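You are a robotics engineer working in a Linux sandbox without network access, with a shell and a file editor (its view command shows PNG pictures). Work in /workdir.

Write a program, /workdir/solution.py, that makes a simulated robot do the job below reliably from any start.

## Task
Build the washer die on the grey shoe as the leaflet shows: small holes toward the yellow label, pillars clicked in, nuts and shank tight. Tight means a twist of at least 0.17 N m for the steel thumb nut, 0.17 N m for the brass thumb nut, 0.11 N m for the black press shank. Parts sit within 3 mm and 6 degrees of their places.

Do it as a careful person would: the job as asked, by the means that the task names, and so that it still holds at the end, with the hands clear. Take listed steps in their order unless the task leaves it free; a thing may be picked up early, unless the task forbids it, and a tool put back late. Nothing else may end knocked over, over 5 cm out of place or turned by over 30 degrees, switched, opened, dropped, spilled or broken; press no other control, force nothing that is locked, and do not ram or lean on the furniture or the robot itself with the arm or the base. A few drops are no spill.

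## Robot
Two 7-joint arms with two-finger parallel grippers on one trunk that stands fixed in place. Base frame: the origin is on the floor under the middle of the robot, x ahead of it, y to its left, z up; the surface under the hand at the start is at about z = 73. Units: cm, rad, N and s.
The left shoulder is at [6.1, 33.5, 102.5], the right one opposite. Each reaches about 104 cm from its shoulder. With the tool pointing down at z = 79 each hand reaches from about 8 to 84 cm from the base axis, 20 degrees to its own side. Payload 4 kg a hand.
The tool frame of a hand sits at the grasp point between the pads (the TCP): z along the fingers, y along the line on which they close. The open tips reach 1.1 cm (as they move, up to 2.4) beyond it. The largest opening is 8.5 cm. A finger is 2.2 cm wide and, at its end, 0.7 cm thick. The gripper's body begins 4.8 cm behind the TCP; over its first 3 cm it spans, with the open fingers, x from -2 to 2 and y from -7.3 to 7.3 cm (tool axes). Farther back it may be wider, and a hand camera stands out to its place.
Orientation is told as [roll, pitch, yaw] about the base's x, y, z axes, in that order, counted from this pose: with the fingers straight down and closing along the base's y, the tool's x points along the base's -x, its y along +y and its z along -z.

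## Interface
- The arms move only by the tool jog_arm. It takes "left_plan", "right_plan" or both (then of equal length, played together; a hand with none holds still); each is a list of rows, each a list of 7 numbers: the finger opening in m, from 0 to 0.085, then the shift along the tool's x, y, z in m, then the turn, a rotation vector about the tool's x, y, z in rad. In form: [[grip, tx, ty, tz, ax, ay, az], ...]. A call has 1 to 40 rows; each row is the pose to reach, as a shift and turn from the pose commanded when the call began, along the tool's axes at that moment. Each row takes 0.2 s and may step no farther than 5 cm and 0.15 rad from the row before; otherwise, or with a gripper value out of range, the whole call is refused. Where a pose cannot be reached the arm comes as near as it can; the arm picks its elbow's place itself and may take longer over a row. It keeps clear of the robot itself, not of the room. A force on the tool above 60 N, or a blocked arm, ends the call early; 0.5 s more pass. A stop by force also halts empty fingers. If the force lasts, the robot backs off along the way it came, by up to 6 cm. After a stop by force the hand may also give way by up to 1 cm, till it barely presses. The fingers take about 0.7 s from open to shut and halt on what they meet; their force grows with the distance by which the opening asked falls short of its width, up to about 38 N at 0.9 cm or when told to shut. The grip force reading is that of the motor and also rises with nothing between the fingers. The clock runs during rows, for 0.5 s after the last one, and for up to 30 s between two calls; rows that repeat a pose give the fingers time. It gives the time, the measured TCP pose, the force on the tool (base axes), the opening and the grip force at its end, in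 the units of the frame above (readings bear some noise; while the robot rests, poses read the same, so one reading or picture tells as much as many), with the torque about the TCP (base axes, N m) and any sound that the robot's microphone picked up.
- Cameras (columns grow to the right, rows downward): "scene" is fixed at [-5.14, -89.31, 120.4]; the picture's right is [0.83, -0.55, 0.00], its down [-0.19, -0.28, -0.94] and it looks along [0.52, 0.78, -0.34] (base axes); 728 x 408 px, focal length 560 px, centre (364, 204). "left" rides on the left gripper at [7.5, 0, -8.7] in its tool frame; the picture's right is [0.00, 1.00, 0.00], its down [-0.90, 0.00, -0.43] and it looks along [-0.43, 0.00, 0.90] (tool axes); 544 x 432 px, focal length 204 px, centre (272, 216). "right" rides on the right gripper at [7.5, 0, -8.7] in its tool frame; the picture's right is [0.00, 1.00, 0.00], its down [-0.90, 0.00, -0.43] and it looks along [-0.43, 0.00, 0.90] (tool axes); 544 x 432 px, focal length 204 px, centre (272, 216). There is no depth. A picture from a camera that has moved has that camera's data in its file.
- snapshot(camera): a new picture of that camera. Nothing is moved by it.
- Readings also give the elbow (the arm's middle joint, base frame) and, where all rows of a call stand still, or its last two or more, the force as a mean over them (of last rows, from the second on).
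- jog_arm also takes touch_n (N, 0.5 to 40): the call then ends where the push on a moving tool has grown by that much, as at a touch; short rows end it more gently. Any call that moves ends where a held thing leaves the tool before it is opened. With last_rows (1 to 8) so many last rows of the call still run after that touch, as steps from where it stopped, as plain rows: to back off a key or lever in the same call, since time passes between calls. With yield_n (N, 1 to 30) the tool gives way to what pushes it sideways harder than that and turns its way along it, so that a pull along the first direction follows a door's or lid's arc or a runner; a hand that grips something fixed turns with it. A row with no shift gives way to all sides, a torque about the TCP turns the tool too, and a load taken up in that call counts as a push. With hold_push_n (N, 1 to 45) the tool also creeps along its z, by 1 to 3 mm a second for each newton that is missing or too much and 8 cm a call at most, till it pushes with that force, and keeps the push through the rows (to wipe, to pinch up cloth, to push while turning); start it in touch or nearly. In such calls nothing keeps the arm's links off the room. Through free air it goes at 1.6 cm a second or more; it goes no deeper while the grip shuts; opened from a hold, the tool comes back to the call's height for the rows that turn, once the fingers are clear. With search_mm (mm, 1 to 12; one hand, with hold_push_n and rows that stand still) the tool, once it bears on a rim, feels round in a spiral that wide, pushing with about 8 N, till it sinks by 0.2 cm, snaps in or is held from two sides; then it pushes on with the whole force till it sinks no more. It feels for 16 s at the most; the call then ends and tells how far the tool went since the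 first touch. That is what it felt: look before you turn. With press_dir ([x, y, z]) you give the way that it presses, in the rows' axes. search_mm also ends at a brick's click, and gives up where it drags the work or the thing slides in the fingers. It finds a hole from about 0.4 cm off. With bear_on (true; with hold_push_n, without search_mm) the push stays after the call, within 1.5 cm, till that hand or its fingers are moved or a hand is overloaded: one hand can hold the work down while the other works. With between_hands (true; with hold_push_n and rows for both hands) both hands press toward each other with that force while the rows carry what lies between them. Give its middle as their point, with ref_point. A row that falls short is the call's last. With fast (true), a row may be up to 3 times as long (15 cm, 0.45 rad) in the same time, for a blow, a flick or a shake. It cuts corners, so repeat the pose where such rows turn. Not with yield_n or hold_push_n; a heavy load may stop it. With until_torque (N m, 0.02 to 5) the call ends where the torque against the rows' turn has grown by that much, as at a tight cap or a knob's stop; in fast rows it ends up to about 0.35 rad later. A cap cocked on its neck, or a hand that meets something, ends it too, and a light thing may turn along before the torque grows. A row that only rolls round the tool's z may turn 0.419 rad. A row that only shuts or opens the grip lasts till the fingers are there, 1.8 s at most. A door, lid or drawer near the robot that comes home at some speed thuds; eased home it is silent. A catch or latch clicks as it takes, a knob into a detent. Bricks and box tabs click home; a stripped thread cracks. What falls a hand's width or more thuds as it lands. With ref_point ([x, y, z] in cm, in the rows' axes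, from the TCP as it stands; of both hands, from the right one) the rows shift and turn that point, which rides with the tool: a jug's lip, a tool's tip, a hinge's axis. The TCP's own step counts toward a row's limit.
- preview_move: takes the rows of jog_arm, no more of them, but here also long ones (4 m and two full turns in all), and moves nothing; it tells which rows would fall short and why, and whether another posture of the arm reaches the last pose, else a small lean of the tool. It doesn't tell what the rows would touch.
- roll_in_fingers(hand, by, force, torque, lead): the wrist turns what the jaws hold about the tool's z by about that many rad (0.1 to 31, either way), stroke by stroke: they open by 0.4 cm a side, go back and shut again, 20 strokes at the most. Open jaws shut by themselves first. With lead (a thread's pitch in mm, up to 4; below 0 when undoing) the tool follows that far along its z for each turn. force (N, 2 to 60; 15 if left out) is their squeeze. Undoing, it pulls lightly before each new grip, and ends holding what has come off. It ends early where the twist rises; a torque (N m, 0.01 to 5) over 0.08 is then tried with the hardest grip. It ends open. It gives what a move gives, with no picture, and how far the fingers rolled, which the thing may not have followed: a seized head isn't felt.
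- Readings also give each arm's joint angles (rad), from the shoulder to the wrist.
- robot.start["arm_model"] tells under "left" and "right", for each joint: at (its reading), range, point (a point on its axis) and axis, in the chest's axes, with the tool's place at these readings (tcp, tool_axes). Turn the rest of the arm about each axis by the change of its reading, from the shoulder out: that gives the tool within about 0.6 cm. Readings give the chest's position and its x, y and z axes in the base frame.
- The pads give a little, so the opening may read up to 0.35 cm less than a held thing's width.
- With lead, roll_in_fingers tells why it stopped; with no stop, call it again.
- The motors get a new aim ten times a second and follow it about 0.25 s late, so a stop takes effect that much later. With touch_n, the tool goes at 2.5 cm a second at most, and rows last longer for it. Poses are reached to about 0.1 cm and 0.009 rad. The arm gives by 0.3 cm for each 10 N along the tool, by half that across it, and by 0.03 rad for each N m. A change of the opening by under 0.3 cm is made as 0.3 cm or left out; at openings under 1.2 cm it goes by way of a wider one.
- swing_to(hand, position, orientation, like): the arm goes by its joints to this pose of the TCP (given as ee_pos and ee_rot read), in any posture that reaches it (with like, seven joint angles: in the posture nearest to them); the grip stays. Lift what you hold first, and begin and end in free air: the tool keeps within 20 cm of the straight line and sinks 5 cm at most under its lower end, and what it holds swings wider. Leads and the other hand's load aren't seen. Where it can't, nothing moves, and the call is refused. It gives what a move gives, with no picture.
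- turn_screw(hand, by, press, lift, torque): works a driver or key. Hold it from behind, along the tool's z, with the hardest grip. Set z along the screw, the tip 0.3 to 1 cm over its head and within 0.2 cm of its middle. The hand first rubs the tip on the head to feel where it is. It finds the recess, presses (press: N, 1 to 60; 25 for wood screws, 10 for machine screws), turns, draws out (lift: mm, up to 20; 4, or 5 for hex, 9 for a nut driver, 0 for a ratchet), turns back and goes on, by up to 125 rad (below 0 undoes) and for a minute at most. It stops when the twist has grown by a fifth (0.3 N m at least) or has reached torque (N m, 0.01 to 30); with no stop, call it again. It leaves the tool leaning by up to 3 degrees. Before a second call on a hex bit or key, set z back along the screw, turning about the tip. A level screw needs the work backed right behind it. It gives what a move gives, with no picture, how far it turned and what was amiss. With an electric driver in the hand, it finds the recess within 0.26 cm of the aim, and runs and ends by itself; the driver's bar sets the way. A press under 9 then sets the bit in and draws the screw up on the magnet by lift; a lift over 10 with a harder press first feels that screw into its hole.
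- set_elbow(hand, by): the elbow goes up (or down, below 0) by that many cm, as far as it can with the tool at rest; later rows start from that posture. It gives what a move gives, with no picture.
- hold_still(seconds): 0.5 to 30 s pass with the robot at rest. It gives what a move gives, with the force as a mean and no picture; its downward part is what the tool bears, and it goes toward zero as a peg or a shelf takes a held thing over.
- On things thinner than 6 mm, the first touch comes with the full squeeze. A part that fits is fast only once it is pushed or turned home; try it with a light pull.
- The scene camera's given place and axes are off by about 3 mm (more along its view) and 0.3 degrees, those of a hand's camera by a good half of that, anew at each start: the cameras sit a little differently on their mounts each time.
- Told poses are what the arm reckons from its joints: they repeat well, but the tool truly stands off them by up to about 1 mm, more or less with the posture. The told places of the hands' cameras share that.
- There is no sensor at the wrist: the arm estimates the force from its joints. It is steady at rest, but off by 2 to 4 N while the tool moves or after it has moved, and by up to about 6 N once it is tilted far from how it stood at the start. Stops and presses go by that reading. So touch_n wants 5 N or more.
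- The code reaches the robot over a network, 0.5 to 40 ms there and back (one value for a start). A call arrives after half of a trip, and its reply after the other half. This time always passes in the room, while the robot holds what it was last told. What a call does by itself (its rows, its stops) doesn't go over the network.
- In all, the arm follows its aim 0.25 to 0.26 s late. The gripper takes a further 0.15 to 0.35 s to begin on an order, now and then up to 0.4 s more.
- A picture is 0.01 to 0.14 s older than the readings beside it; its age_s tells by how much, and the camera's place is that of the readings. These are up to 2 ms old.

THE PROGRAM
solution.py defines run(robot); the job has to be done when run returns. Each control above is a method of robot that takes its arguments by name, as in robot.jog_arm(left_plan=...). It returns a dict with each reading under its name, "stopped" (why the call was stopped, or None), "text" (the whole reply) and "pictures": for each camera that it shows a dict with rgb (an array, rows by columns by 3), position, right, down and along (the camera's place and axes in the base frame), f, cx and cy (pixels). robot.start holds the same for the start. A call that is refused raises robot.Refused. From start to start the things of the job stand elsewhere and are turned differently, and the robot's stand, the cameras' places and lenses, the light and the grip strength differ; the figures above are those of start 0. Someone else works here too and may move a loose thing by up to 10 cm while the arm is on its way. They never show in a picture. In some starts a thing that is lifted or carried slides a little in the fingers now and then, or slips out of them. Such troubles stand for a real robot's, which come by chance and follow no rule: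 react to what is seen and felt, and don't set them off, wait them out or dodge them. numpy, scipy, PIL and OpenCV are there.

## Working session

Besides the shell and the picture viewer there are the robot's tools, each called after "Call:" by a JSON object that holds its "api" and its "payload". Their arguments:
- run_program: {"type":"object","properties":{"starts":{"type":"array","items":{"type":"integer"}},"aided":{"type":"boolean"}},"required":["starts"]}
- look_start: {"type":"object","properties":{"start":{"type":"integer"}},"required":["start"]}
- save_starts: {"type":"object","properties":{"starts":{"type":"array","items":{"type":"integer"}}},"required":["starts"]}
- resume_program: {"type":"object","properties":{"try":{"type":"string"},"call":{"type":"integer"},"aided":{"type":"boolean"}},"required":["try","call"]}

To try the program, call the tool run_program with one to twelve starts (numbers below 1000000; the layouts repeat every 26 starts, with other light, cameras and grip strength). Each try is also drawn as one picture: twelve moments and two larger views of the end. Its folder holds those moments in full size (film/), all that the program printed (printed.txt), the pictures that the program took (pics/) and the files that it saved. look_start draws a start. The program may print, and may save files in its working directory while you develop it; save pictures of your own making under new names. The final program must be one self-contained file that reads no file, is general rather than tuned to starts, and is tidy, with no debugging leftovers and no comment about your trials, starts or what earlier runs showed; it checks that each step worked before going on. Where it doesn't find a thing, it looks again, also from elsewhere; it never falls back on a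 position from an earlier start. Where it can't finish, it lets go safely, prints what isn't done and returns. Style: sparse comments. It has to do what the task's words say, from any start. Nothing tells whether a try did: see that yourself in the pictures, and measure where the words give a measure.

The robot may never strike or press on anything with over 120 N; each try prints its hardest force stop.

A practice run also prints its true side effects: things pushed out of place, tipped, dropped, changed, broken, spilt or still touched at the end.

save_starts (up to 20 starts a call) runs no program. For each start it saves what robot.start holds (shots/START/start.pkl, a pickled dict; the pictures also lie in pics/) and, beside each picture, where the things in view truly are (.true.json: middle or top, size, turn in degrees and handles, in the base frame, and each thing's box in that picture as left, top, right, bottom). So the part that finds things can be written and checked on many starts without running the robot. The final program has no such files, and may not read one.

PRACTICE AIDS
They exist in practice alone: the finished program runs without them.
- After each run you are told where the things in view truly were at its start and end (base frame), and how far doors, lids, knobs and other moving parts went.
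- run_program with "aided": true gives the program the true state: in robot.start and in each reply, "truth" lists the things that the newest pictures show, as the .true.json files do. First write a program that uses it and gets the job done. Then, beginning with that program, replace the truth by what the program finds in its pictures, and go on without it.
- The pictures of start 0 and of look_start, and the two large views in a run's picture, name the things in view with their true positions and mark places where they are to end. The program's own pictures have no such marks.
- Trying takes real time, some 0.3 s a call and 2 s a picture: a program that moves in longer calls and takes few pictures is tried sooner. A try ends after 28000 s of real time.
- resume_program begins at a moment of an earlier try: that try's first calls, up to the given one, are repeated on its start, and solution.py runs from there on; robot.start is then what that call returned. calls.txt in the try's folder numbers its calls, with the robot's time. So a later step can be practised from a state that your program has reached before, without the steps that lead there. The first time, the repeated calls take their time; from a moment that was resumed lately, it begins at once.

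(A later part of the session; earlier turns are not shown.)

```bash
cd /workdir && cat src/a_head.py src/b_solid.py src/c_view.py src/d_arm.py
```

```text
"""Builds the washer die on the grey shoe.

Things are found by fitting the edges of solid models to hand-camera pictures.
Units are cm, rad and N, in the base frame unless a name says otherwise.
"""
import copy
import dataclasses
import functools
import itertools

import cv2
import numpy as np
from scipy import ndimage
from scipy.spatial.transform import Rotation

PI = np.pi
UP = np.array([0.0, 0.0, 1.0])
TABLE = 73.0


def vec(*v):
    return np.array(v, float)


def unit(v):
    return v / (np.linalg.norm(v, axis=-1, keepdims=True) + 1e-12)


def wrap(a):
    return (a + PI) % (2 * PI) - PI


def turn(v):
    return Rotation.from_rotvec(v).as_matrix()


def rot_z(a):
    c, s = np.cos(a), np.sin(a)
    return np.array([[c, -s, 0], [s, c, 0], [0, 0, 1.0]])


def rot_y(a):
    c, s = np.cos(a), np.sin(a)
    return np.array([[c, 0, s], [0, 1.0, 0], [-s, 0, c]])


# ---------------------------------------------------------------- solid models

class Solid:
    """Boxes (x0, x1, y0, y1, z0, z1) and upright rods less bores (x, y, r, z0, z1)."""

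    def __init__(self, boxes=(), rods=(), bores=(), pitch=0.25, outline=False, coiled=False):
        self.boxes = np.array(boxes, float).reshape(-1, 6)
        self.rods = np.array(rods, float).reshape(-1, 5)
        self.bores = np.array(bores, float).reshape(-1, 5)
        self.pitch, self.outline, self.coiled = pitch, outline, coiled
        points, tangents = [], []
        for x, y, r, z0, z1 in np.vstack([self.rods, self.bores]):
            a = np.linspace(0, 2 * PI, max(12, int(2 * PI * round(r, 1) / pitch)), endpoint=False)
            for z in (z0, z1):
                points.append(np.c_[x + r * np.cos(a), y + r * np.sin(a), z + 0 * a])
                tangents.append(np.c_[-np.sin(a), np.cos(a), 0 * a])
        for box in self.boxes.reshape(-1, 3, 2):
            for k in range(3):
                n = max(1, int(round(box[k, 1] - box[k, 0]) / (2 * pitch)))
                for u, v in itertools.product(box[k - 1], box[k - 2]):
                    p = np.zeros((n, 3))
                    p[:, k] = box[k, 0] + (np.arange(n) + 0.5) / n * (box[k, 1] - box[k, 0])
                    p[:, k - 1], p[:, k - 2] = u, v
                    points.append(p)
                    tangents.append(np.tile(np.eye(3)[k], (n, 1)))
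        self.points, self.tangents = np.vstack(points), np.vstack(tangents)
        self.middle = (self.points.min(0) + self.points.max(0)) / 2
        self.radius = np.linalg.norm(self.points - self.middle, axis=1).max()
        inner = np.random.default_rng(0).uniform(self.points.min(0), self.points.max(0), (600, 3))
        self.core = inner[np.argsort(self.distance(inner) > -0.1, kind='stable')[:60]]
        self.lumps = [np.array(list(itertools.product(box[:2], box[2:4], (z, min(z + 2.3, box[5])))))
                      for box in self.boxes for z in np.arange(box[4], box[5], 2.3)]
        ring = np.array([rot_z(a)[0] for a in np.arange(16) * PI / 8])
        self.lumps += [np.vstack([(x, y, z) + r * ring for z in (z0, z1)]) for x, y, r, z0, z1 in self.rods]

    def distance(self, p, hollow=True):
        """Signed distance of points from the surface."""
        def combine(*parts):
            outside = np.sqrt(sum(np.maximum(q, 0) ** 2 for q in parts))
            return outside + np.minimum(np.maximum.reduce(parts), 0)

        def rod(cx, cy, r, z0, z1):
            return combine(np.hypot(x - cx, y - cy) - r, np.maximum(z0 - z, z - z1))

        x, y, z = p[..., 0], p[..., 1], p[..., 2]
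        d = np.full(x.shape, 1e3)
        for x0, x1, y0, y1, z0, z1 in self.boxes:
            d = np.minimum(d, combine(np.maximum(x0 - x, x - x1), np.maximum(y0 - y, y - y1),
                                      np.maximum(z0 - z, z - z1)))
        for r in self.rods:
            d = np.minimum(d, rod(*r))
        if hollow:
            for cx, cy, r, z0, z1 in self.bores:
                d = np.maximum(d, -rod(cx, cy, r, z0 - 0.1, z1 + 0.1))
        return d

    def all_edges(self, eye):
        points, tangents = [self.points], [self.tangents]
        for x, y, r, z0, z1 in self.rods:
            d = np.hypot(eye[0] - x, eye[1] - y)
            a, b = np.arctan2(eye[1] - y, eye[0] - x), np.arccos(min(1.0, r / max(d, 1e-6)))
            slant = d / np.hypot(d, eye[2] - z1)
            n = int(round(z1 - z0, 1) * round(slant, 1) / self.pitch)
            z = z0 + (np.arange(n) + 0.5) / max(n, 1) * (z1 - z0)
            for t in (a - b, a + b):
                points.append(np.c_[x + r * np.cos(t) + 0 * z, y + r * np.sin(t) + 0 * z, z])
                tangents.append(np.tile(UP, (n, 1)))
        return np.vstack(points), np.vstack(tangents)

    def hides(self, p, eye):
        steps = vec(0.12, 0.25, 0.45, 0.7, 1.0, 1.4, 1.9, 2.5, 3.2, 4.2)
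        way = unit(eye - p)
        if self.distance(p).min() < 1:
            return self.distance(p[:, None] + way[:, None] * steps[:, None]).min(1) < -0.02
        for _ in range(12):
            gap = np.maximum(self.distance(p), 0)
            p = p + way * np.minimum(gap, 20)[:, None]
        return gap < 0.1

    def edges(self, eye):
        """Points and tangents of the edges that are seen from a place in the model's frame."""
        p, t = self.all_edges(eye)
        if self.outline:
            line = p[:, None] + unit(eye - p)[:, None] * vec(-2, -1, -0.4, 0.4, 1, 2)[:, None]
            seen = self.distance(line, False).min(1) > -0.04
        else:
            seen = ~self.hides(p, eye)
        return p[seen], t[seen]


# ---------------------------------------------------------------- pictures

EDGE_FLOOR = 2.8


def edge_directions(image, floor):
    """Per pixel the doubled angle of the colour gradient, as a vector that saturates at length 1."""
    gx, gy = (cv2.Sobel(image, cv2.CV_32F, *d, scale=0.125) for d in ((1, 0), (0, 1)))
    mean = np.full((1, 3), 1 / 3, np.float32)
    xx, yy, xy = (cv2.transform(g, mean) for g in (gx * gx, gy * gy, gx * gy))
    total = xx + yy + np.float32(floor ** 2)
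    return cv2.merge([(xx - yy) / total, 2 * xy / total])


class View:
    """A picture with its camera; mount holds the camera's corrections (shift, turn)."""

    def __init__(self, picture, mount, blind=None):
        self.rgb = np.asarray(picture['rgb'])
        self.told_eye = np.array(picture['position'], float)
        axes = np.array([picture[k] for k in ('right', 'down', 'along')], float).T
        self.told_axes = Rotation.from_matrix(axes).as_matrix()
        self.f = picture['f']
        self.centre = vec(picture['cx'], picture['cy']) - 0.5
        self.mount = mount
        self.usable = np.zeros(self.rgb.shape[:2], np.uint8)
        self.usable[3:-3, 3:-3] = 1
        if blind is not None:
            self.usable[blind] = 0
        self.image = cv2.GaussianBlur(self.rgb.astype(np.float32), (0, 0), 0.6)
        pixels = self.image[4:240:8, 4::8].reshape(-1, 3) + 4
        colourful = pixels.max(1) / pixels.min(1)
        self.grey = np.median(pixels[colourful <= np.percentile(colourful, 70)], axis=0)
        self.known = np.zeros_like(self.usable)
        self.layers = {}
        self.update()

    def layer(self, coiled=False):
        """The picture and its edge directions; for coils, its yellowness with the gaps closed."""
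        if coiled not in self.layers:
            image = self.image
            if coiled:
                g, b = (self.image[..., k] / self.grey[k] for k in (1, 2))
                yellow = cv2.morphologyEx(200 * (g - b) / (g + b + 0.6), cv2.MORPH_CLOSE,
                                          cv2.getStructuringElement(cv2.MORPH_ELLIPSE, (7, 7)))
                image = cv2.merge([cv2.GaussianBlur(yellow, (0, 0), 1)] * 3)
            self.layers[coiled] = image, edge_directions(image, EDGE_FLOOR)
        return self.layers[coiled]

    def update(self):
        self.eye = self.told_eye + self.told_axes @ self.mount[:3]
        self.axes = self.told_axes @ turn(self.mount[3:])

    def project(self, p):
        c = (p - self.eye) @ self.axes
        return self.centre + self.f * c[..., :2] / np.maximum(c[..., 2:], 0.5)

    def shows(self, p):
        return sample(self.usable, self.project(p), cv2.INTER_NEAREST) > 0

    def edge_offsets(self, p, t, reach, coiled=False):
        """Looks across model edges: image normals, offsets to the picture's edges, strengths."""
        uv = self.project(p)
        along = unit(self.project(p + 0.02 * t) - uv)
        normal = np.c_[-along[:, 1], along[:, 0]]
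        s = np.arange(-reach - 1, reach + 1.01, 0.5)
        line = uv[:, None] + normal[:, None] * s[:, None]
        image = self.layer(coiled)[0]
        colours = sum(sample(image, line + k * along[:, None]) for k in (-1.0, 0.0, 1.0)) / 3
        slope = np.sqrt(((colours[:, 2:] - colours[:, :-2]) ** 2).mean(-1))
        s, mid = s[2:-2], slope[:, 1:-1]
        peak = (mid >= slope[:, :-2]) & (mid > slope[:, 2:])
        worth = peak * mid / (mid + 12) * np.exp(-0.5 * (s / (0.7 * reach)) ** 2)
        k = worth.argmax(1)
        rows = np.arange(len(p))
        a, b, c = slope[rows, k], slope[rows, k + 1], slope[rows, k + 2]
        offset = s[k] + 0.25 * np.clip((a - c) / (a - 2 * b + c - 1e-6), -1, 1)
        return normal, offset, peak[rows, k] * b * b / (b * b + 25)


def sample(image, uv, mode=cv2.INTER_LINEAR):
    flat = np.ascontiguousarray(uv, np.float32).reshape(-1, 2)
    n = len(flat)
    padded = np.zeros((n // 1024 + 1, 1024, 2), np.float32)
    padded.reshape(-1, 2)[:n] = flat
    out = cv2.remap(image, padded, None, mode)
    return out.reshape((-1,) + image.shape[2:])[:n].reshape(uv.shape[:-1] + image.shape[2:])


# ---------------------------------------------------------------- arms

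DOWN = np.diag([-1.0, 1.0, -1.0])
CAMERA = vec(7.5, 0, -8.7)
OPEN = 8.5


def tool_axes(yaw, lean=0.0):
    """Fingers down, leaning toward the heading yaw by lean; the camera trails the heading."""
    return rot_z(yaw) @ rot_y(-lean) @ DOWN


def tip_length(width):
    return float(np.interp(width, [0, 1.2, 2.4, 4, 5.4, 7, 8.5], [2.4, 2.43, 2.38, 2.25, 2.01, 1.62, 1.08]))


class Kinematics:
    def __init__(self, start, side):
        model = start['arm_model'][side]
        chest, axes = np.array(start['chest position'], float), np.array(start['chest axes'], float).T
        self.at, self.range = np.array(model['at']), np.array(model['range'])
        self.points = np.array(model['point']) @ axes.T + chest
        self.axes = unit(np.array(model['axis']) @ axes.T)
        self.tcp = axes @ np.array(model['tcp']) + chest
        self.tool = Rotation.from_matrix(axes @ np.array(model['tool_axes']).T).as_matrix()
        self.sign = 1 if side == 'left' else -1
        tcp, self.upright_tool, points, axes = self.forward(np.zeros(7))
        self.senses = np.sign(axes.sum(1))
        self.shoulder = vec(*points[0, :2], points[1, 2])
        self.upper, self.fore, self.wrist = np.diff([*points[[1, 3, 5], 2], tcp[2]])

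    def forward(self, q):
        R, t, points, axes = np.eye(3), np.zeros(3), [], []
        for r, p, a in zip(turn(self.axes * (q - self.at)[:, None]), self.points, self.axes):
            points.append(R @ p + t)
            axes.append(R @ a)
            t, R = t + R @ (p - r @ p), R @ r
        return R @ self.tcp + t, R @ self.tool, np.array(points), np.array(axes)

    def polish(self, q, p, R):
        for _ in range(4):
            tcp, tool, points, axes = self.forward(q)
            J = np.vstack([np.cross(axes, tcp - points).T / 30, axes.T])
            error = np.r_[(p - tcp) / 30, Rotation.from_matrix(R @ tool.T).as_rotvec()]
            q = q + J.T @ np.linalg.solve(J @ J.T + 1e-4 * np.eye(6), error)
        return q

    def within(self, q):
        return bool(np.all((q > self.range[:, 0] + 0.05) & (q < self.range[:, 1] - 0.05)))

    def reaches(self, p, R):
        return 30 < np.linalg.norm(p - self.wrist * R[:, 2] - self.shoulder) < 71.3

    def posture(self, p, R, near=None):
        """The most comfortable joint angles for a pose and their cost; None if out of reach."""
        line = p - self.wrist * R[:, 2] - self.shoulder
        d = np.linalg.norm(line)
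        if not self.reaches(p, R):
            return None, np.inf
        line = line / d
        foot = (self.upper ** 2 - self.fore ** 2 + d * d) / (2 * d)
        up = unit(UP - line * line[2])
        out = np.cross(up, line) * self.sign
        best = None, np.inf
        for swivel in (0.4, 0.1, 0.7, 1.0, -0.2, 1.3):
            elbow = foot * line + np.sqrt(self.upper ** 2 - foot ** 2) * (np.cos(swivel) * up + np.sin(swivel) * out)
            angles, frame = [], np.eye(3)
            for link in (elbow, d * line - elbow, R[:, 2]):
                x, y, z = unit(link) @ frame
                angles += [np.arctan2(y, x), np.arccos(np.clip(z, -1, 1))]
                frame = frame @ rot_z(angles[-2]) @ rot_y(angles[-1])
            rest = frame.T @ R @ self.upright_tool.T
            angles = np.array(angles + [np.arctan2(rest[1, 0], rest[0, 0])])
            for flip in (0, 1):
                q = wrap((angles + flip * vec(0, 0, 0, 0, PI, -2 * angles[5], PI)) * self.senses)
                room = np.minimum(q - self.range[:, 0], self.range[:, 1] - q)
                if room.min() < 0.12 or abs(q[5]) < 0.25 or q[1] < 0.12 or elbow[2] < -5:
                    continue
                cost = (swivel - 0.4) ** 2 + (np.maximum(0.5 - room, 0) ** 2).sum() * 6
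                cost += max(0, d - 68) * 0.15 + max(0, abs(q[4]) - 1.6) + max(0, 0.5 - abs(q[5]))
                if near is not None:
                    cost += 0.05 * np.abs(q - near).sum()
                if cost < best[1]:
                    best = q, cost
            if best[1] < 0.05:
                break
        return best


class Trouble(Exception):
    """A step went wrong in a way that a new attempt may mend."""


class Slipped(Trouble):
    pass


class Arm:
    """One arm. aim and aim_axes follow the commanded pose, pos and axes the measured one."""

    def __init__(self, robot, side):
        self.robot, self.side = robot, side
        self.kin = Kinematics(robot.start, side)
        self.mount = np.zeros(6)
        self.grip, self.load, self.clicks = OPEN, None, 0
        self.read(robot.start)
        self.aim, self.aim_axes = self.pos.copy(), self.axes.copy()

    def read(self, reply):
        def get(key):
            return np.array(reply[f'{self.side}_{key}'], float)
        self.pos, self.force, self.joints = get('ee_pos'), get('force'), get('joint angles')
        self.axes = Rotation.from_euler('xyz', get('ee_rot')).as_matrix() @ DOWN
        self.width, self.squeeze = float(get('width')), float(get('finger_force'))
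        self.stopped, self.text = reply['stopped'], reply['text']

    def call(self, name, p, R, **args):
        """Makes a call that is meant to end at a pose."""
        self.read(getattr(self.robot, name)(**args))
        trace(self, name, args)  #DBG
        self.clicks += 'snap' in self.text or 'click' in self.text
        self.aim = np.where(np.abs(self.pos - p) > 0.2, self.pos, p)
        self.aim_axes = R if np.abs(self.axes - R).max() < 0.03 else self.axes
        if self.load and self.width < self.load.width - 0.6:
            raise Slipped(f'the {self.load.kind.name} slipped out')

    def move(self, p=None, R=None, grip=None, step=2.0, rest=0, **options):
        """Straight move; True if nothing stopped it."""
        p = self.aim if p is None else np.array(p, float)
        R = self.aim_axes if R is None else R
        self.grip = self.grip if grip is None else float(np.clip(grip, 0, OPEN))
        shift = (p - self.aim) @ self.aim_axes
        spin = Rotation.from_matrix(self.aim_axes.T @ R).as_rotvec()
        n = int(min(40 - rest, np.ceil(max(np.linalg.norm(shift) / step, np.linalg.norm(spin) / 0.1, 0.1))))
        rows = [[self.grip / 100, *(np.r_[shift / 100, spin] * k / n).tolist()] for k in range(1, n + 1)]
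        self.call('jog_arm', p, R, **{self.side + '_plan': rows + rows[-1:] * rest}, **options)
        return not self.stopped

    def lift(self, by, step=2.0):
        return self.move(self.aim + UP * by, step=step)

    def lower(self, z, step=0.25, force=6):
        """Goes down to a height; False if it meets something, felt twice at the same place."""
        last = None
        for _ in range(5):
            if self.move(vec(*self.aim[:2], z), step=step, touch_n=force) or self.pos[2] < z + 0.08:
                return True
            if last is not None and self.pos[2] > last - 0.15:
                break
            last = self.pos[2]
        return False

    def fingers(self, width):
        self.move(grip=width, rest=1)

    def swing(self, p, R, q):
        rpy = Rotation.from_matrix(R @ DOWN).as_euler('xyz')
        try:
            self.call('swing_to', p, R, hand=self.side, position=p.tolist(), orientation=rpy.tolist(), like=q.tolist())
        except self.robot.Refused as refusal:
            raise Trouble(f'the {self.side} arm cannot go there: {refusal}')
        if np.linalg.norm(self.pos - p) > 1.0:
            raise Trouble(f'the {self.side} arm was stopped on its way')

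    def legs(self, p0, q0, p1, R1, q1, depth=3):
        """Splits a swing into as many legs as keep the tool near the straight line."""
        tcp, tool = self.kin.forward((q0 + q1) / 2)[:2]
        middle = (p0 + p1) / 2
        off = tcp - middle
        if depth == 0 or (-0.8 < off[2] < 3 and np.linalg.norm(off) < 6):
            return [(p1, R1, q1)]
        q = self.kin.polish((q0 + q1) / 2, middle, tool)
        if np.linalg.norm(self.kin.forward(q)[0] - middle) > 0.3 or not self.kin.within(q):
            return [(p1, R1, q1)]
        return self.legs(p0, q0, middle, tool, q, depth - 1) + self.legs(middle, q, p1, R1, q1, depth - 1)

    def press(self, force, search=0, rows=3):
        options = {'search_mm': search} if search else {}
        self.move(rest=rows - 1, hold_push_n=force, press_dir=(-UP @ self.aim_axes).tolist(), **options)
        self.aim = self.pos.copy()

    def roll(self, by, **options):
        self.call('roll_in_fingers', self.aim, self.aim_axes, hand=self.side, by=by, **options)
        self.grip = self.width

    def look(self):
        picture = self.robot.snapshot(camera=self.side)['pictures'][self.side]
        rows, columns = np.indices(np.shape(picture['rgb'])[:2])
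        fingers = (rows > 240) & (np.abs(columns - picture['cx']) > 8 * self.width - 1)
        view = View(picture, self.mount, fingers | (rows > 345))
        note_view(self, view, picture)  #DBG
        return view
```

```bash
cd /workdir && cat src/e_kinds.py src/f_fit.py
```

```text
# ---------------------------------------------------------------- the things

class Kind:
    """hold: height over the foot at which the finger tips take the part; slant: how far the hand may lean in fitting it."""

    def __init__(self, name, solid, colour, count=1, hold=0.2, slant=0.0, two_ended=False):
        self.name, self.solid, self.colour, self.count = name, solid, colour, count
        self.hold, self.slant, self.two_ended = hold, slant, two_ended
        self.round = len(solid.boxes) == 0
        self.side_solid = Solid(rods=solid.rods, pitch=0.2, outline=True) if self.round else solid
        self.height = solid.rods[:, 4].max() if self.round else solid.boxes[0, 5]


def turned(*steps, bore=0):
    """A turned part from (radius, top) steps."""
    tops = [0] + [top for _, top in steps]
    rods = [(0, 0, r, z0, z1) for (r, z1), z0 in zip(steps, tops)]
    return Solid(rods=rods, bores=[(0, 0, bore, 0, tops[-1])] if bore else (), pitch=0.2)


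def plate(length, thick, holes, rods=()):
    return Solid([(-length / 2, length / 2, -2.7, 2.7, 0, thick)], rods, [(*h, 0, thick) for h in holes])


def pair(x, *rest):
    return [(x, 0, *rest), (-x, 0, *rest)]


# Ranges of lightness, yellowness and redness.
COLOURS = {'grey': ((-0.65, 2), (-0.25, 0.22), (-0.08, 0.1)), 'black': ((-4, -0.45), (-0.25, 0.25), (-0.08, 0.1)),
           'brass': ((-2, 2), (0.35, 2), (-0.06, 0.12)), 'yellow': ((-2, 2), (0.6, 2), (-0.5, -0.1)),
           'gold': ((-2, 2), (0.35, 2), (-0.2, 0.15)),
           'red': ((-2, 2), (0, 2), (0.4, 2)), 'green': ((-2, 2), (-0.25, 0.4), (-1, -0.25)),
           'blue': ((-2, 2), (-2, -0.35), (-0.4, 0.1)), 'any': ((-9, 9),) * 3}
STUD_X, PILLAR_X, LARGE_Y, SMALL_Y = 4.0, 8.0, 0.9, -1.4
RACK_Y, RACK_FLOOR, RACK_TOP = 8.82, 0.9, 2.7

SHOE = Kind('shoe', Solid([(-10.5, 10.5, -4.5, 4.5, 0, 2.2), (10.5, 12.85, -1.15, 1.15, 0, 0.5),
                           (-12.85, -10.5, -1.15, 1.15, 0, 0.5)],
                          pair(STUD_X, 0.39, 2.2, 5.2) + pair(11.7, 0.45, 0.5, 1.0),
                          pair(PILLAR_X, 0.85, 0.6, 2.2)), 'grey')
BOARD = Kind('board', Solid([(-13.5, 13.5, -11, 11, 0, 0.9), (-12.15, 12.15, 7.06, 10.58, 0.9, RACK_TOP)],
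                            [(x, 2.55, 0.73, 0.9, RACK_TOP) for x in (-10, -4)],
                            [(x, RACK_Y, r, 0.9, RACK_TOP) for x, r in
                             ((-10.5, 0.85), (-5.5, 0.85), (-0.5, 0.62), (4.5, 0.93), (10, 0.62))], 0.35), 'any')
LEAFLET = Kind('leaflet', Solid([(0, 0.15, -21.1, 21.1, 0, 29.7)], pitch=0.5), 'any')
LEAFLET_LEAN = 0.48
LEAFLET.solid.lumps.append(np.array(list(itertools.product((13, 19.5), (-21.1, 21.1), (0, 24)))) @ rot_y(LEAFLET_LEAN))
DIE = Kind('die plate', plate(10.4, 1.2, pair(STUD_X, 0.44) + [(0, LARGE_Y, 1.28), (0, SMALL_Y, 0.85)]), 'grey')
STRIPPER = Kind('stripper plate',
                plate(10.4, 1.0, pair(STUD_X, 0.44) + [(0, LARGE_Y, 0.98), (0, SMALL_Y, 0.49)]), 'blue')
SPACER = Kind('spacer plate',
              plate(10.4, 0.8, pair(STUD_X, 0.44) + [(0, LARGE_Y, 1.3), (0, -1.46, 0.85)]), 'green', hold=0.16)
HOLDER = Kind('punch plate', plate(20, 1.2, pair(PILLAR_X, 1.19) + [(0, LARGE_Y, 0.93), (0, SMALL_Y, 0.63)],
                                   pair(STUD_X, 0.39, 1.2, 4.2)), 'grey')
TOP = Kind('top plate', plate(20, 1.2, pair(PILLAR_X, 1.19) + pair(STUD_X, 0.44) + [(0, 0, 0.62)]), 'red')
LARGE_RING = Kind('large die ring', turned((1.25, 1.2), bore=0.89), 'black', 1, 0.55, two_ended=True)
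SMALL_RING = Kind('small die ring', turned((0.8, 1.2), bore=0.4), 'black', 1, 0.55, two_ended=True)
STEEL_NUT = Kind('steel thumb nut', turned((1.2, 1.4), bore=0.44), 'grey', 2, 0.35, two_ended=True)
BRASS_NUT = Kind('brass thumb nut', turned((1.2, 1.4), bore=0.44), 'gold', 2, 0.5, two_ended=True)
PILLAR = Kind('guide pillar', turned((0.8, 10)), 'any', 2, 6.5, 0.8, True)
SPRING = Kind('die spring', turned((1.27, 4.0), bore=0.92), 'yellow', 2, 2.1, 0.55, True)
SPRING.side_solid = Solid(rods=[(0, 0, 1.22, 0.1, 3.9)], pitch=0.2, outline=True, coiled=True)
BUSH = Kind('guide bush', turned((1.48, 0.45), (1.14, 3.93), bore=0.85), 'brass', 2, 1.6, 0.55)
LARGE_PUNCH = Kind('large punch', turned((0.9, 4.45), (1.2, 4.85)), 'grey', 1, 3.9, 0.3)
SMALL_PUNCH = Kind('small punch', turned((0.4, 2.0), (0.6, 4.45), (0.75, 4.85)), 'grey', 1, 3.9, 0.8)
SHANK = Kind('press shank', turned((0.52, 0.92), (1.2, 5.05)), 'black', 1, 3.0)

PLATES = (DIE, STRIPPER, SPACER, HOLDER, TOP)
ROUNDS = (LARGE_RING, SMALL_RING, STEEL_NUT, BRASS_NUT, SPRING, BUSH, LARGE_PUNCH, SMALL_PUNCH, SHANK, PILLAR)


class Thing:
    """A kind at a pose: R holds its axes as columns, t is the middle of its foot."""

    def __init__(self, kind, R, t):
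        self.kind, self.R, self.t = kind, np.array(R), np.array(t, float)
        self.solid = kind.solid if abs(R[2, 2]) > 0.7 else kind.side_solid
        self.score, self.fitted = 0.0, False

    def world(self, p):
        return p @ self.R.T + self.t

    def local(self, p):
        return (p - self.t) @ self.R

    def distance(self, p, hollow=True):
        return self.solid.distance(self.local(p), hollow)

    def copy(self, kind=None):
        return Thing(kind or self.kind, self.R, self.t)

    def spun(self, angle):
        return Thing(self.kind, self.R @ rot_z(angle), self.t)

    def reversed(self):
        return Thing(self.kind, self.R @ rot_y(PI), self.world(UP * self.kind.height))

    @property
    def middle(self):
        return self.world(self.solid.middle)

    @property
    def yaw(self):
        return np.arctan2(self.R[1, 0], self.R[0, 0])

    @property
    def tilt(self):
        return np.arccos(np.clip(self.R[2, 2], -1, 1))

    @property
    def level(self):
        return abs(self.R[2, 2]) > 0.998

    def __repr__(self):  #DBG
        return f'<{self.kind.name} {self.middle.round(2)} tilt {np.degrees(self.tilt):.0f} yaw {np.degrees(self.yaw):.1f} s {self.score:.2f}>'  #DBG


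# ---------------------------------------------------------------- fitting

def nearest_views(views, p, count):
    seeing = [v for v in views if v.shows(p[None])[0]]
    return sorted(seeing, key=lambda v: np.linalg.norm(v.eye - p))[:count]


def seen_edges(thing, view, others=()):
    p, t = thing.solid.edges(thing.local(view.eye))
    p, t = thing.world(p), t @ thing.R.T
    keep = view.shows(p)
    way = unit(view.eye - thing.middle)
    for other in others:
        off = other.middle - thing.middle
        apart = np.linalg.norm(off - way * max(0, off @ way))
        if other is not thing and keep.any() and apart < thing.solid.radius + other.solid.radius:
            keep[keep] = ~other.solid.hides(other.local(p[keep]), other.local(view.eye))
    return p[keep], t[keep]


def edge_rows(view, p, t, reach, coiled=False):
    """Per edge point: the change of its picture offset per cm of shift, the offset, the weight."""
    normal, offset, strength = view.edge_offsets(p, t, reach, coiled)
    c = (p - view.eye) @ view.axes
    rate = np.c_[normal, -(normal * c[:, :2]).sum(1) / c[:, 2]] * view.f / c[:, 2:]
    return rate @ view.axes.T, offset, strength


def robust_step(J, r, w, prior, moved, scale):
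    step = np.zeros(J.shape[1])
    for _ in range(4):
        weights = w / (1 + ((r - J @ step) / scale) ** 2)
        step = np.linalg.solve(J.T @ (J * weights[:, None]) + np.diag(prior ** -2.0),
                               J.T @ (weights * r) - moved / prior ** 2)
    return step


def fit(thing, views, others=(), reaches=(3, 2, 1.5), shift=(1, 1, 0), spin=(0, 0, 1), frame=np.eye(3)):
    """Moves the thing onto the pictures' edges; shift and spin say how freely, in frame's axes."""
    prior, moved = np.r_[shift, spin] + 1e-5, np.zeros(6)
    for reach in reaches:
        middle, rows = thing.middle, []
        for view in views:
            p, t = seen_edges(thing, view, others)
            if len(p) > 3:
                rate, offset, strength = edge_rows(view, p, t, reach, thing.solid.coiled)
                rows.append(np.c_[rate @ frame, np.cross(p - middle, rate) @ frame, offset, strength])
        if not rows:
            break
        rows = np.vstack(rows)
        step = robust_step(rows[:, :6], rows[:, 6], rows[:, 7], prior, moved, 0.3 * reach)
        moved += step
        thing.R = turn(frame @ step[3:]) @ thing.R
        thing.t = middle + frame @ step[:3] - thing.R @ thing.solid.middle
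    return thing


def edge_match(view, p, t, coiled=False):
    """Per point: its place in the picture, its direction there, and from -1 to 1 how an edge runs along."""
    uv = view.project(p)
    d = view.project(p + 0.02 * t) - uv
    x, y = unit(d).T
    field = sample(view.layer(coiled)[1], uv)
    return uv, d, field[:, 0] * (y * y - x * x) - field[:, 1] * 2 * x * y


def agreement(thing, views, others=()):
    """From 0 to 1: how much of the thing's outline, on all its sides, lies on the pictures' edges."""
    total, count = np.zeros(4), np.zeros(4)
    heading = np.arctan2(thing.R[1, 2], thing.R[0, 2]) if thing.kind.round and thing.tilt % PI > 1 else thing.yaw
    for view in views:
        p, t = seen_edges(thing, view, others)
        if len(p) > 3:
            uv, d, match = edge_match(view, p, t, thing.solid.coiled)
            known = sample(view.known, uv, cv2.INTER_NEAREST)
            x, y, _ = (np.cross(t, unit(p - view.eye)) @ rot_z(heading)).T
            out = (p - thing.middle) @ rot_z(heading)
            side = np.where(abs(x) > abs(y), out[:, 0] > 0, 2 + (out[:, 1] > 0))
            length = np.hypot(*d.T)
            total += np.bincount(side, match * length * (1 - known), 4)
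            count += np.bincount(side, length * (1 - 0.7 * known), 4)
    if not count.any():
        return 0.0
    mean = total.sum() / count.sum()
    spare = 0.05 * count.sum()
    return 0.6 * mean + 0.4 * ((total + spare * mean) / (count + spare)).min()


def tint(points, views):
    """Lightness, yellowness and redness at these points, as logarithms over the pictures' grey."""
    seen = [np.log((sample(v.image, v.project(points[v.shows(points)])) + 4) / v.grey) for v in views]
    r, g, b = np.vstack(seen + [np.zeros((1, 3))]).T
    yellow = (r + g) / 2 - b
    return np.median([(r + g + b) / 3, yellow, r - g - 0.36 * yellow], axis=1)


def likeness(thing, views, others=()):
    low, high = np.array(COLOURS[thing.kind.colour]).T
    seen = tint(thing.world(thing.solid.core), views)
    off = (seen - np.clip(seen, low, high)) / (0.4, 0.2, 0.06)
    return agreement(thing, views, others) * np.exp(-0.5 * off @ off)


def calibrate(things, views, mounts):
    """Fits the cameras' mounts together with things that lie flat on the table."""
    n = 3 * len(things)
    prior = np.r_[np.ones(n), np.tile([0.25, 0.25, 0.3, 0.004, 0.004, 0.004], len(mounts))]
    for reach in (8, 8, 6, 5, 4, 3, 2.5, 2, 1.5):
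        blocks = []
        for view, (i, thing) in itertools.product(views, enumerate(things)):
            if np.linalg.norm(view.eye - thing.middle) > 40:
                continue
            p, t = seen_edges(thing, view)
            if len(p) < 10:
                continue
            rate, offset, strength = edge_rows(view, p, t, reach)
            block = np.zeros((len(p), len(prior) + 2))
            block[:, 3 * i:3 * i + 3] = np.c_[rate[:, :2], np.cross(p - thing.t, rate)[:, 2]]
            k = n + 6 * [m is view.mount for m in mounts].index(True)
            block[:, k:k + 6] = -np.c_[rate @ view.told_axes, np.cross(p - view.eye, rate) @ view.axes]
            block[:, -2:] = np.c_[offset, strength * 0.2]
            blocks.append(block)
        rows = np.vstack(blocks)
        step = robust_step(rows[:, :-2], rows[:, -2], rows[:, -1], prior, np.r_[np.zeros(n), np.ravel(mounts)],
                           0.3 * reach)
        for thing, (x, y, a) in zip(things, step[:n].reshape(-1, 3)):
            thing.t, thing.R = thing.t + (x, y, 0), rot_z(a) @ thing.R
        for mount, change in zip(mounts, step[n:].reshape(-1, 6)):
            mount += change
        for view in views:
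            view.update()
```

```bash
cd /workdir && cat src/g_find.py src/h_scene.py src/i_grasp.py
```

```text
# ---------------------------------------------------------------- finding

CELL = 0.125
PLANE_STEP = 0.9


class Relief:
    """The height of the given things over the table, on a grid."""

    LOW = vec(5, -85)

    def __init__(self, things):
        grid = np.full((1360, 880), TABLE, np.float32)
        lumps = [thing.world(lump) for thing in things for lump in thing.solid.lumps]
        for p in sorted(lumps, key=lambda p: p[:, 2].max()):
            outline = cv2.convexHull(np.round((p[:, :2] - self.LOW) / CELL * 16).astype(np.int32))
            cv2.fillConvexPoly(grid, outline, max(TABLE, p[:, 2].max()), shift=4)
        self.grids = {0: grid}

    def at(self, p, margin=0.0):
        """The greatest height within the margin of each point."""
        n = int(round(margin / CELL))
        if n not in self.grids:
            self.grids[n] = cv2.dilate(self.grids[0], cv2.getStructuringElement(cv2.MORPH_ELLIPSE, (2 * n + 1,) * 2))
        i = np.clip(np.round((p[..., :2] - self.LOW) / CELL).astype(int), 0, (879, 1359))
        return self.grids[n][i[..., 1], i[..., 0]]


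class Plan:
    """The pictures' edges, laid together on level planes over a rectangle of the table."""

    def __init__(self, views, low, high):
        self.views, self.low = views, np.array(low, float)
        self.size = np.ceil((np.array(high) - low) / CELL / 2).astype(int) * 2
        self.places = self.low + CELL * np.stack(np.meshgrid(*map(np.arange, self.size)), -1)
        self.explain([])

    def explain(self, things):
        """Leaves out the edges of things that are known, and the room that they take."""
        self.planes = {}
        for view in self.views:
            view.known[:] = 0
            for thing in things:
                if np.linalg.norm(view.eye - thing.middle) < 45 + thing.solid.radius:
                    p, t = seen_edges(thing, view)
                    ends = view.project(p[:, None] + t[:, None] * vec(-1, 1)[:, None] * thing.solid.pitch * 0.8)
                    cv2.polylines(view.known, list(np.round(ends).astype(np.int32)), False, 1, 2)
        self.relief = Relief([t for t in things if not t.kind.round and t.kind is not LEAFLET])
        self.ground = self.relief.at(self.places)
        self.free = Relief(things).at(self.places) < self.ground + 0.3

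    def plane(self, level, coiled):
        """The edge directions on the plane that many steps over the table."""
        if (level, coiled) not in self.planes:
            z = TABLE + 0.35 + level * PLANE_STEP
            total = np.zeros((*self.size[::-1], 2), np.float32)
            weight = np.full(self.size[::-1], 0.03, np.float32)
            for v in self.views:
                h = v.eye[2] - z
                i0, i1 = (np.clip((v.eye[:2] + s * h - self.low) / CELL, 0, self.size).astype(int) for s in (-1, 1))
                if (i1 - i0).min() < 4:
                    continue
                corner = vec(*(self.low + i0 * CELL), z) - v.eye
                K = np.array([[v.f, 0, v.centre[0]], [0, v.f, v.centre[1]], [0, 0, 1]])
                H = K @ v.axes.T @ np.c_[[CELL, 0, 0], [0, CELL, 0], corner]
                image, mask = (cv2.warpPerspective(a, H, (i1 - i0).tolist(), flags=mode | cv2.WARP_INVERSE_MAP)
                               for a, mode in ((v.layer(coiled)[0], cv2.INTER_LINEAR),
                                               (v.usable * (2 - v.known), cv2.INTER_NEAREST)))
                x, y = (corner[k] + np.arange(i1[k] - i0[k]) * CELL for k in (0, 1))
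                w = np.outer(np.exp(-2.5 * (y / h) ** 2), np.exp(-2.5 * (x / h) ** 2)).astype(np.float32)
                window = np.s_[i0[1]:i1[1], i0[0]:i1[0]]
                field = edge_directions(image, EDGE_FLOOR * min(1.0, CELL * v.f / h))
                total[window] += field * (w * (mask == 2))[..., None]
                weight[window] += w * mask * np.float32(0.5)
            self.planes[level, coiled] = total / weight[..., None]
        return self.planes[level, coiled]

    def field(self, height, coiled):
        """The edge directions at a height over whatever is known to lie there."""
        levels = np.round((self.ground + height - TABLE - 0.35) / PLANE_STEP).astype(int)
        field = np.zeros((*levels.shape, 2), np.float32)
        for level in np.unique(levels[self.free]):
            here = self.free & (levels == level)
            field[here] = self.plane(level, coiled)[here]
        return field

    def matches(self, kind, attitudes, count):
        """The best places for a kind's outline as seen from above."""
        solid, up = Thing(kind, attitudes[0], UP).solid, attitudes[0][2]
        scale = 1 if solid.radius < 2 or len(attitudes) == 1 else 2
        cell = CELL * scale
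        heights = (solid.points - solid.middle) @ up
        level = heights.max() * abs(up[2]) if kind.round else heights.min() + kind.height * (kind is not LEAFLET)
        field = self.field(level - heights.min(), solid.coiled)
        field = cv2.split(cv2.resize(field, None, fx=1 / scale, fy=1 / scale, interpolation=cv2.INTER_AREA))
        points, tangents = solid.edges(solid.middle + 500 * up)
        near = np.abs((points - solid.middle) @ up - level) < (0.7 if abs(up[2]) < 0.5 else 0.25)
        points, tangents = points[near] - solid.middle, tangents[near]
        share = np.full(len(points), 1 / ((tangents @ attitudes[0].T)[:, :2] ** 2).sum())
        if solid.outline:
            # A straight edge that runs on past both ends is no such part.
            side, step = tangents[:, 2] > 0.5, UP * (kind.height + 0.5)
            points = np.vstack([points, points[side] + step, points[side] - step])
            tangents = np.vstack([tangents, tangents[side], tangents[side]])
            share = np.r_[share, -0.4 * share[side], -0.4 * share[side]]
        half = int(np.linalg.norm(points, axis=1).max() / cell) + 3
        best = np.zeros(field[0].shape, np.float32)
        which = np.zeros(best.shape, int)
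        for n, R in enumerate(attitudes):
            p, t = points @ R.T, tangents @ R.T
            weights = np.c_[t[:, 1] ** 2 - t[:, 0] ** 2, -2 * t[:, 0] * t[:, 1]] * share[:, None]
            kernel = np.zeros((2 * half + 1, 2 * half + 1, 2), np.float32)
            i = np.round(p[:, :2] / cell).astype(int) + half
            np.add.at(kernel, (i[:, 1], i[:, 0]), weights)
            kernel = cv2.split(cv2.GaussianBlur(kernel, (0, 0), 0.5))
            score = sum(cv2.filter2D(f, -1, k, borderType=cv2.BORDER_CONSTANT) for f, k in zip(field, kernel))
            which[score > best] = n
            best = np.maximum(best, score)
        ground = self.ground[::scale, ::scale]
        best *= self.free[::scale, ::scale]
        peaks = np.argwhere((best == ndimage.maximum_filter(best, int(2.0 / cell))) & (best > 0.08))
        found = []
        for j, i in sorted(peaks, key=lambda k: -best[k[0], k[1]])[:count]:
            R = attitudes[which[j, i]]
            middle = vec(*(self.low + (vec(i, j) + (scale - 1) / 4) * cell), ground[j, i] - heights.min())
            found.append(Thing(kind, R, middle - R @ solid.middle))
        return found


def flat(step, span=PI):
    return [rot_z(a) for a in np.arange(0, span - 1e-6, np.radians(step))]


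def lying(kind):
    return [R @ rot_y(PI / 2) for R in flat(12, PI if kind.two_ended else 2 * PI)]
def clash(thing, others):
    """Whether the thing would reach into the table or into another thing."""
    p = thing.world(thing.solid.core)
    near = [o for o in others if o is not thing and o.distance(thing.middle, False) < thing.solid.radius]
    return p[:, 2].min() < TABLE - 0.3 or any(
        (o.distance(p) < -0.15).mean() > 0.08 or (thing.distance(o.world(o.solid.core), False) < -0.1).mean() > 0.08
        for o in near)


def settle(thing, views, others, ground):
    """The best fit near this pose: flat on what is under it, or else tilted over an edge."""
    def rate(trial, penalty, *freedom):
        fit(trial, views, others, (4, 3, 2, 1.5), *freedom)
        trial.score = 0 if clash(trial, others) else likeness(trial, views, others) - penalty - unusual
        return trial

    views = nearest_views(views, thing.middle, 5)
    unusual = 0 if thing.tilt < 1 or thing.kind in (SHANK, SPRING) else 0.1
    outline = thing.world(thing.solid.points)
    foot, under = outline[:, 2].min(), ground.at(outline, 0.25)
    under = np.where(under < foot + 1.5, under, foot)
    low, high = under.min(), under.max()
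    trials = [rate(thing.copy(), 0)]
    if high - low > 0.3 and trials[0].score + clash(trials[0], others) > 0.1:
        other = thing.copy()
        other.t[2] += (high if high - foot > foot - low else low) - foot
        trials.append(rate(other, 0.03))
        axis = np.cross(unit(((under - under.mean()) @ (outline - thing.middle)) * (1, 1, 0)), UP)
        for angle in (0.3, 0.7) if thing.kind.height < 2 or not thing.level else ():
            tilted = thing.copy()
            tilted.R = turn(axis * min(angle, angle * 1.7 / thing.solid.radius)) @ thing.R
            tilted.t = thing.middle - tilted.R @ thing.solid.middle
            tilted.t[2] += low - tilted.world(thing.solid.points)[:, 2].min()
            rate(tilted, 0.06, (1, 1, 0.1), (0.05, 0.05, 0.2))
            if abs(tilted.tilt - thing.tilt) > 0.07:
                trials.append(tilted)
    return max(trials, key=lambda t: t.score)


def face_holes(thing, views, others):
    """A plate or its half-turned twin, whichever has its holes where the pictures do."""
    views = nearest_views(views, thing.middle, 5)
    twin = fit(thing.spun(PI), views, others, (2, 1.5))
    twin.score = thing.score + likeness(twin, views, others) - likeness(thing, views, others)
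    return twin if twin.score > thing.score else thing


class Scene:
    """What is known to be on the table."""

    def __init__(self):
        self.things = []
        self.shoe = self.board = None

    def of(self, kind):
        return [t for t in self.things if t.kind is kind]

    def missing(self, kinds=PLATES + ROUNDS):
        return [k for k in kinds if len(self.of(k)) < k.count]

    def loose(self):
        return [t for t in self.things if t.kind in PLATES + ROUNDS and not t.fitted]

    def others(self, *things):
        return [t for t in self.things if t not in things]

    def find_fixtures(self, plan):
        def best(found, reaches=(4, 3, 2)):
            for thing in found[:3]:
                views = nearest_views(plan.views, thing.world(thing.solid.middle * (1, 1, 0)), 8)
                thing.score = agreement(fit(thing, views, reaches=reaches), views)
            found = [t for t in found[:3] if t.score > 0.25]
            self.things += [max(found, key=lambda t: t.score)] if found else []
            return self.things[-1] if found else None

        self.things = []
        plan.explain([])
        self.shoe = best(plan.matches(SHOE, flat(3), 3))
        self.board = best(plan.matches(BOARD, flat(3, 2 * PI), 3))
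        if self.shoe is None or self.board is None:
            return False
        leaning = [rot_z(a) @ rot_y(LEAFLET_LEAN) for a in np.radians(np.arange(-20, 21))]
        best([t for t in plan.matches(LEAFLET, leaning, 60) if t.t[0] > self.shoe.t[0] + 8], (8, 5, 3, 2))
        return self.face_label(plan.views)

    def face_label(self, views):
        """Turns the shoe's model so that the label is on its -y side."""
        yellow = []
        for side in (-1, 1):
            face = self.shoe.world(np.array([(x, 4.5 * side, z) for x in range(-4, 5) for z in (0.6, 1.1, 1.6)]))
            facing = [v for v in views if side * unit(self.shoe.local(v.eye) - (0, 4.5 * side, 1))[1] > 0.25]
            yellow.append(tint(face, nearest_views(facing, face[13], 4))[1])
        if yellow[1] > yellow[0]:
            self.shoe.R = self.shoe.R @ rot_z(PI)
        return max(yellow) > 0.25

    def find(self, plan):
        """Adds the missing parts that the plan shows, the plain poses first; gives all candidates."""
        def candidates(kinds, attitudes, count):
            plan.explain(self.things)
            count = max(3, int(count * min(1.0, plan.size.prod() * CELL ** 2 / 4000)))
            return [settle(thing, plan.views, self.things, plan.relief)
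                    for kind in self.missing(kinds) for group in attitudes(kind)
                    for thing in plan.matches(kind, group, count)]

        def odd(kind):
            return [lying(kind)] + ([] if kind.two_ended else [[rot_y(PI)]])

        found = []
        for x in (-10.5, -5.5) if self.missing([PILLAR]) else ():
            pillar = Thing(PILLAR, np.eye(3), self.board.world(vec(x, RACK_Y, RACK_FLOOR)))
            views = nearest_views(plan.views, pillar.middle, 5)
            pillar.score = likeness(fit(pillar, views, self.things, shift=(0.1, 0.1, 0)), views, self.things)
            self.accept([pillar], 0.3)
            found.append(pillar)
        if self.missing(PLATES):
            found += [face_holes(t, plan.views, self.things) for t in candidates(PLATES, lambda kind: [flat(4)], 4)]
            self.accept(found, 0.4)
        if self.missing(ROUNDS):
            found += candidates(ROUNDS, lambda kind: [flat(360)], 14)
            self.accept(found, 0.5)
        if self.missing(ROUNDS):
            found += candidates(ROUNDS, odd, 6)
            self.accept(found, 0.3)
        for view in plan.views:
            view.known[:] = 0
        return found

    def accept(self, found, least):
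        for thing in sorted(found, key=lambda t: -t.score):
            if thing.score > least and thing not in self.things and self.missing([thing.kind]):
                if not clash(thing, self.things):
                    self.things.append(thing)


# ---------------------------------------------------------------- grasps

SPINS = np.arange(24) * PI / 12
MOST_LEAN = 1.0


def box_points(box, pitch):
    sides = [np.linspace(a, b, int(np.ceil(abs(b - a) / pitch)) + 1) for a, b in np.reshape(box, (3, 2))]
    p = np.stack(np.meshgrid(*sides), -1).reshape(-1, 3)
    return p[((p == p.min(0)) | (p == p.max(0))).any(1)]


@functools.lru_cache(None)
def hand_points(width):
    """Points on the fingers and on the rest of the hand, in the tool's frame."""
    y, tip = width / 2, tip_length(width)
    fingers = [(-1.1, 1.1, y, y + 0.7, tip - 0.6, tip), (-1.1, 1.1, y, y + 1.3, tip - 3.9, tip - 0.6)]
    body = [(-1.4, 1.4, y + 0.5, y + 3.1, tip - 5.5, tip - 3.9), (-1.9, 1.9, 0, y / 2 + 5, -7.8, -4.8),
            (-1.9, 1.9, 4, 7.1, -9.8, -6.3), (-3.8, 3.8, 0, 3.8, -14, -7.8), (6.3, 9.9, 0, 2.3, -12, -8.1),
            (-5.3, -3, 0, 2, -12, -8.5)]
    wrist = [(-4.7, 4.7, 0, 4.7, -36, -14), (4.7, 8, 0, 4.5, -20, -16)]
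    halves = ([box_points(b, 0.35) for b in fingers],
              [box_points(b, 0.9) for b in body] + [box_points(b, 2.4) for b in wrist])
    return [np.vstack(half + [p * (1, -1, 1) for p in half]) for half in halves]


def room(p, R, widths, relief):
    """The margin that the hand keeps when it comes straight down to a pose; 0 if it would touch."""
    fingers, body = (np.vstack([hand_points(round(w, 1))[k] for w in widths]) @ R.T + p for k in (0, 1))
    kept = 0
    for margin in (0.12, 0.35, 0.7):
        if (fingers[:, 2] < relief.at(fingers, margin) + 0.1).any():
            break
        if (body[:, 2] < relief.at(body, margin + 0.4) + 0.4).any():
            break
        kept = margin
    return kept


class Grasp:
    """The tool's pose in a part's frame, set by a point of the pads that lies on the part's axis."""

    def __init__(self, kind, slant, across, depth, height, cost, yaw=0.0):
        self.kind, self.slant, self.across, self.cost = kind, slant, across, cost
        self.R = tool_axes(yaw, slant)
        self.width, self.contact = 5.4, 1.0
        if kind.round:
            z = np.arange(0.025, kind.height, 0.05)
            x, _, down = (np.outer(z - height, UP) @ self.R + (across, 0, -depth)).T
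            radii = sum(r * ((z >= z0) & (z < z1)) for _, _, r, z0, z1 in kind.solid.rods)
            on_pads = (np.abs(x) < 1.1) & (down < 0) & (down > -3.7)
            self.width = 2 * radii[(np.abs(x) < 1.2) & (down < 0.1)].max(initial=0.4)
            self.contact = 0.05 * (on_pads & (2 * radii > self.width - 0.01)).sum()
        self.t = UP * height - self.R @ vec(across, 0, tip_length(self.width) - depth)
        self.low = height - depth * np.cos(slant) - 1.1 * np.sin(abs(slant)) + across * np.sin(slant)

    def on(self, thing):
        return thing.world(self.t), thing.R @ self.R

    def part(self, p, R):
        """The part as it sits in a tool at this pose."""
        axes = R @ self.R.T
        return Thing(self.kind, axes, p - axes @ self.t)


@functools.lru_cache(None)
def grasps(kind):
    """All ways to hold a kind, the best first."""
    found = []
    if not kind.round:
        for yaw, slant, across in itertools.product((0, PI), (0, 0.2, -0.2, 0.35, -0.35), (0, 1, -1, 2, -2)):
            height = kind.hold + (1.1 - across * np.sign(slant)) * np.sin(abs(slant))
            found.append(Grasp(kind, slant, across, 0, height, 5 * abs(slant) + abs(across), yaw))
        return sorted(found, key=lambda g: g.cost)
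    for across, rise in itertools.product((0, 0.35, -0.35, 0.7, -0.7), (0, 0.3, -0.3, -1.0)):
        if 0.15 <= kind.hold + rise <= kind.height - 0.35:
            found.append(Grasp(kind, 0, across, 0, kind.hold + rise, 3 * abs(across) + 2 * abs(rise)))
    pads = [(0.5, 0.3), (0.3, 0.7), (0, 0.3), (-0.3, 0.25), (-0.7, 0.25)]
    for slant, sign in itertools.product((0.25, 0.5, 0.68, 0.85, 1.2, PI / 2, 2.4), (1, -1)):
        for n, (forward, depth) in enumerate(pads):
            heights = [kind.hold + depth * np.cos(slant) + (1.1 - forward) * np.sin(slant), 0.62 * kind.height]
            for m, height in enumerate(heights if slant < 1 else [kind.height * (0.5 if slant < 2 else 0.35)]):
                cost = 0.5 + 2.5 * slant + 0.15 * n + 0.5 * m
                found.append(Grasp(kind, sign * slant, sign * forward, depth, height, cost))
    for grasp in found:
        grasp.cost += 1.5 * max(0, 0.8 - grasp.contact)
    return sorted((g for g in found if g.contact > 0.29), key=lambda g: g.cost)


def stances(thing):
    """The poses of a part that are the same to look at; in the first its y axis is level."""
    if not thing.kind.round:
        return [thing.spun(a) for a in ((0, PI) if thing.kind is TOP else (0,))]
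    ends = [thing, thing.reversed()] if thing.kind.two_ended else [thing]
    ends = [t for t in ends if t.R[2, 2] > -0.5 or not t.kind.two_ended]
    return [t.spun(a + (np.arctan2(t.R[2, 1], t.R[2, 0]) if abs(t.R[2, 2]) < 0.999 else -t.yaw))
            for t in ends for a in SPINS]


def best_stance(arm, grasp, poses, relief, rise, play):
    """Of a part's poses the one at which the arm holds it best: cost, pose, room for the fingers."""
    best = np.inf, None, 0
    for pose in poses:
        p, R = grasp.on(pose)
        if R[2, 2] > -np.cos(MOST_LEAN) or abs(R[2, 1]) > 0.55:
            continue
        if not (arm.kin.reaches(p, R) and arm.kin.reaches(p + UP * rise, R)):
            continue
        margin, gap = max((room(p, R, (grasp.width, min(OPEN, grasp.width + gap)), relief) + 0.2 * gap, gap)
                          for gap in play)
        margin -= 0.2 * gap
        cost = 2.5 * (0.7 - margin) + 0.6 * (max(play) - gap) + 4 * abs(R[2, 1])
        if margin > 0.01 and cost < best[0]:
            low, comfort = arm.kin.posture(p, R)
            high, more = arm.kin.posture(p + UP * rise, R, low)
            cost += 0.5 * (comfort + more)
            if cost < best[0] and np.abs(low - high).max() < 1.0:
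                best = cost, pose, gap
    return best
```

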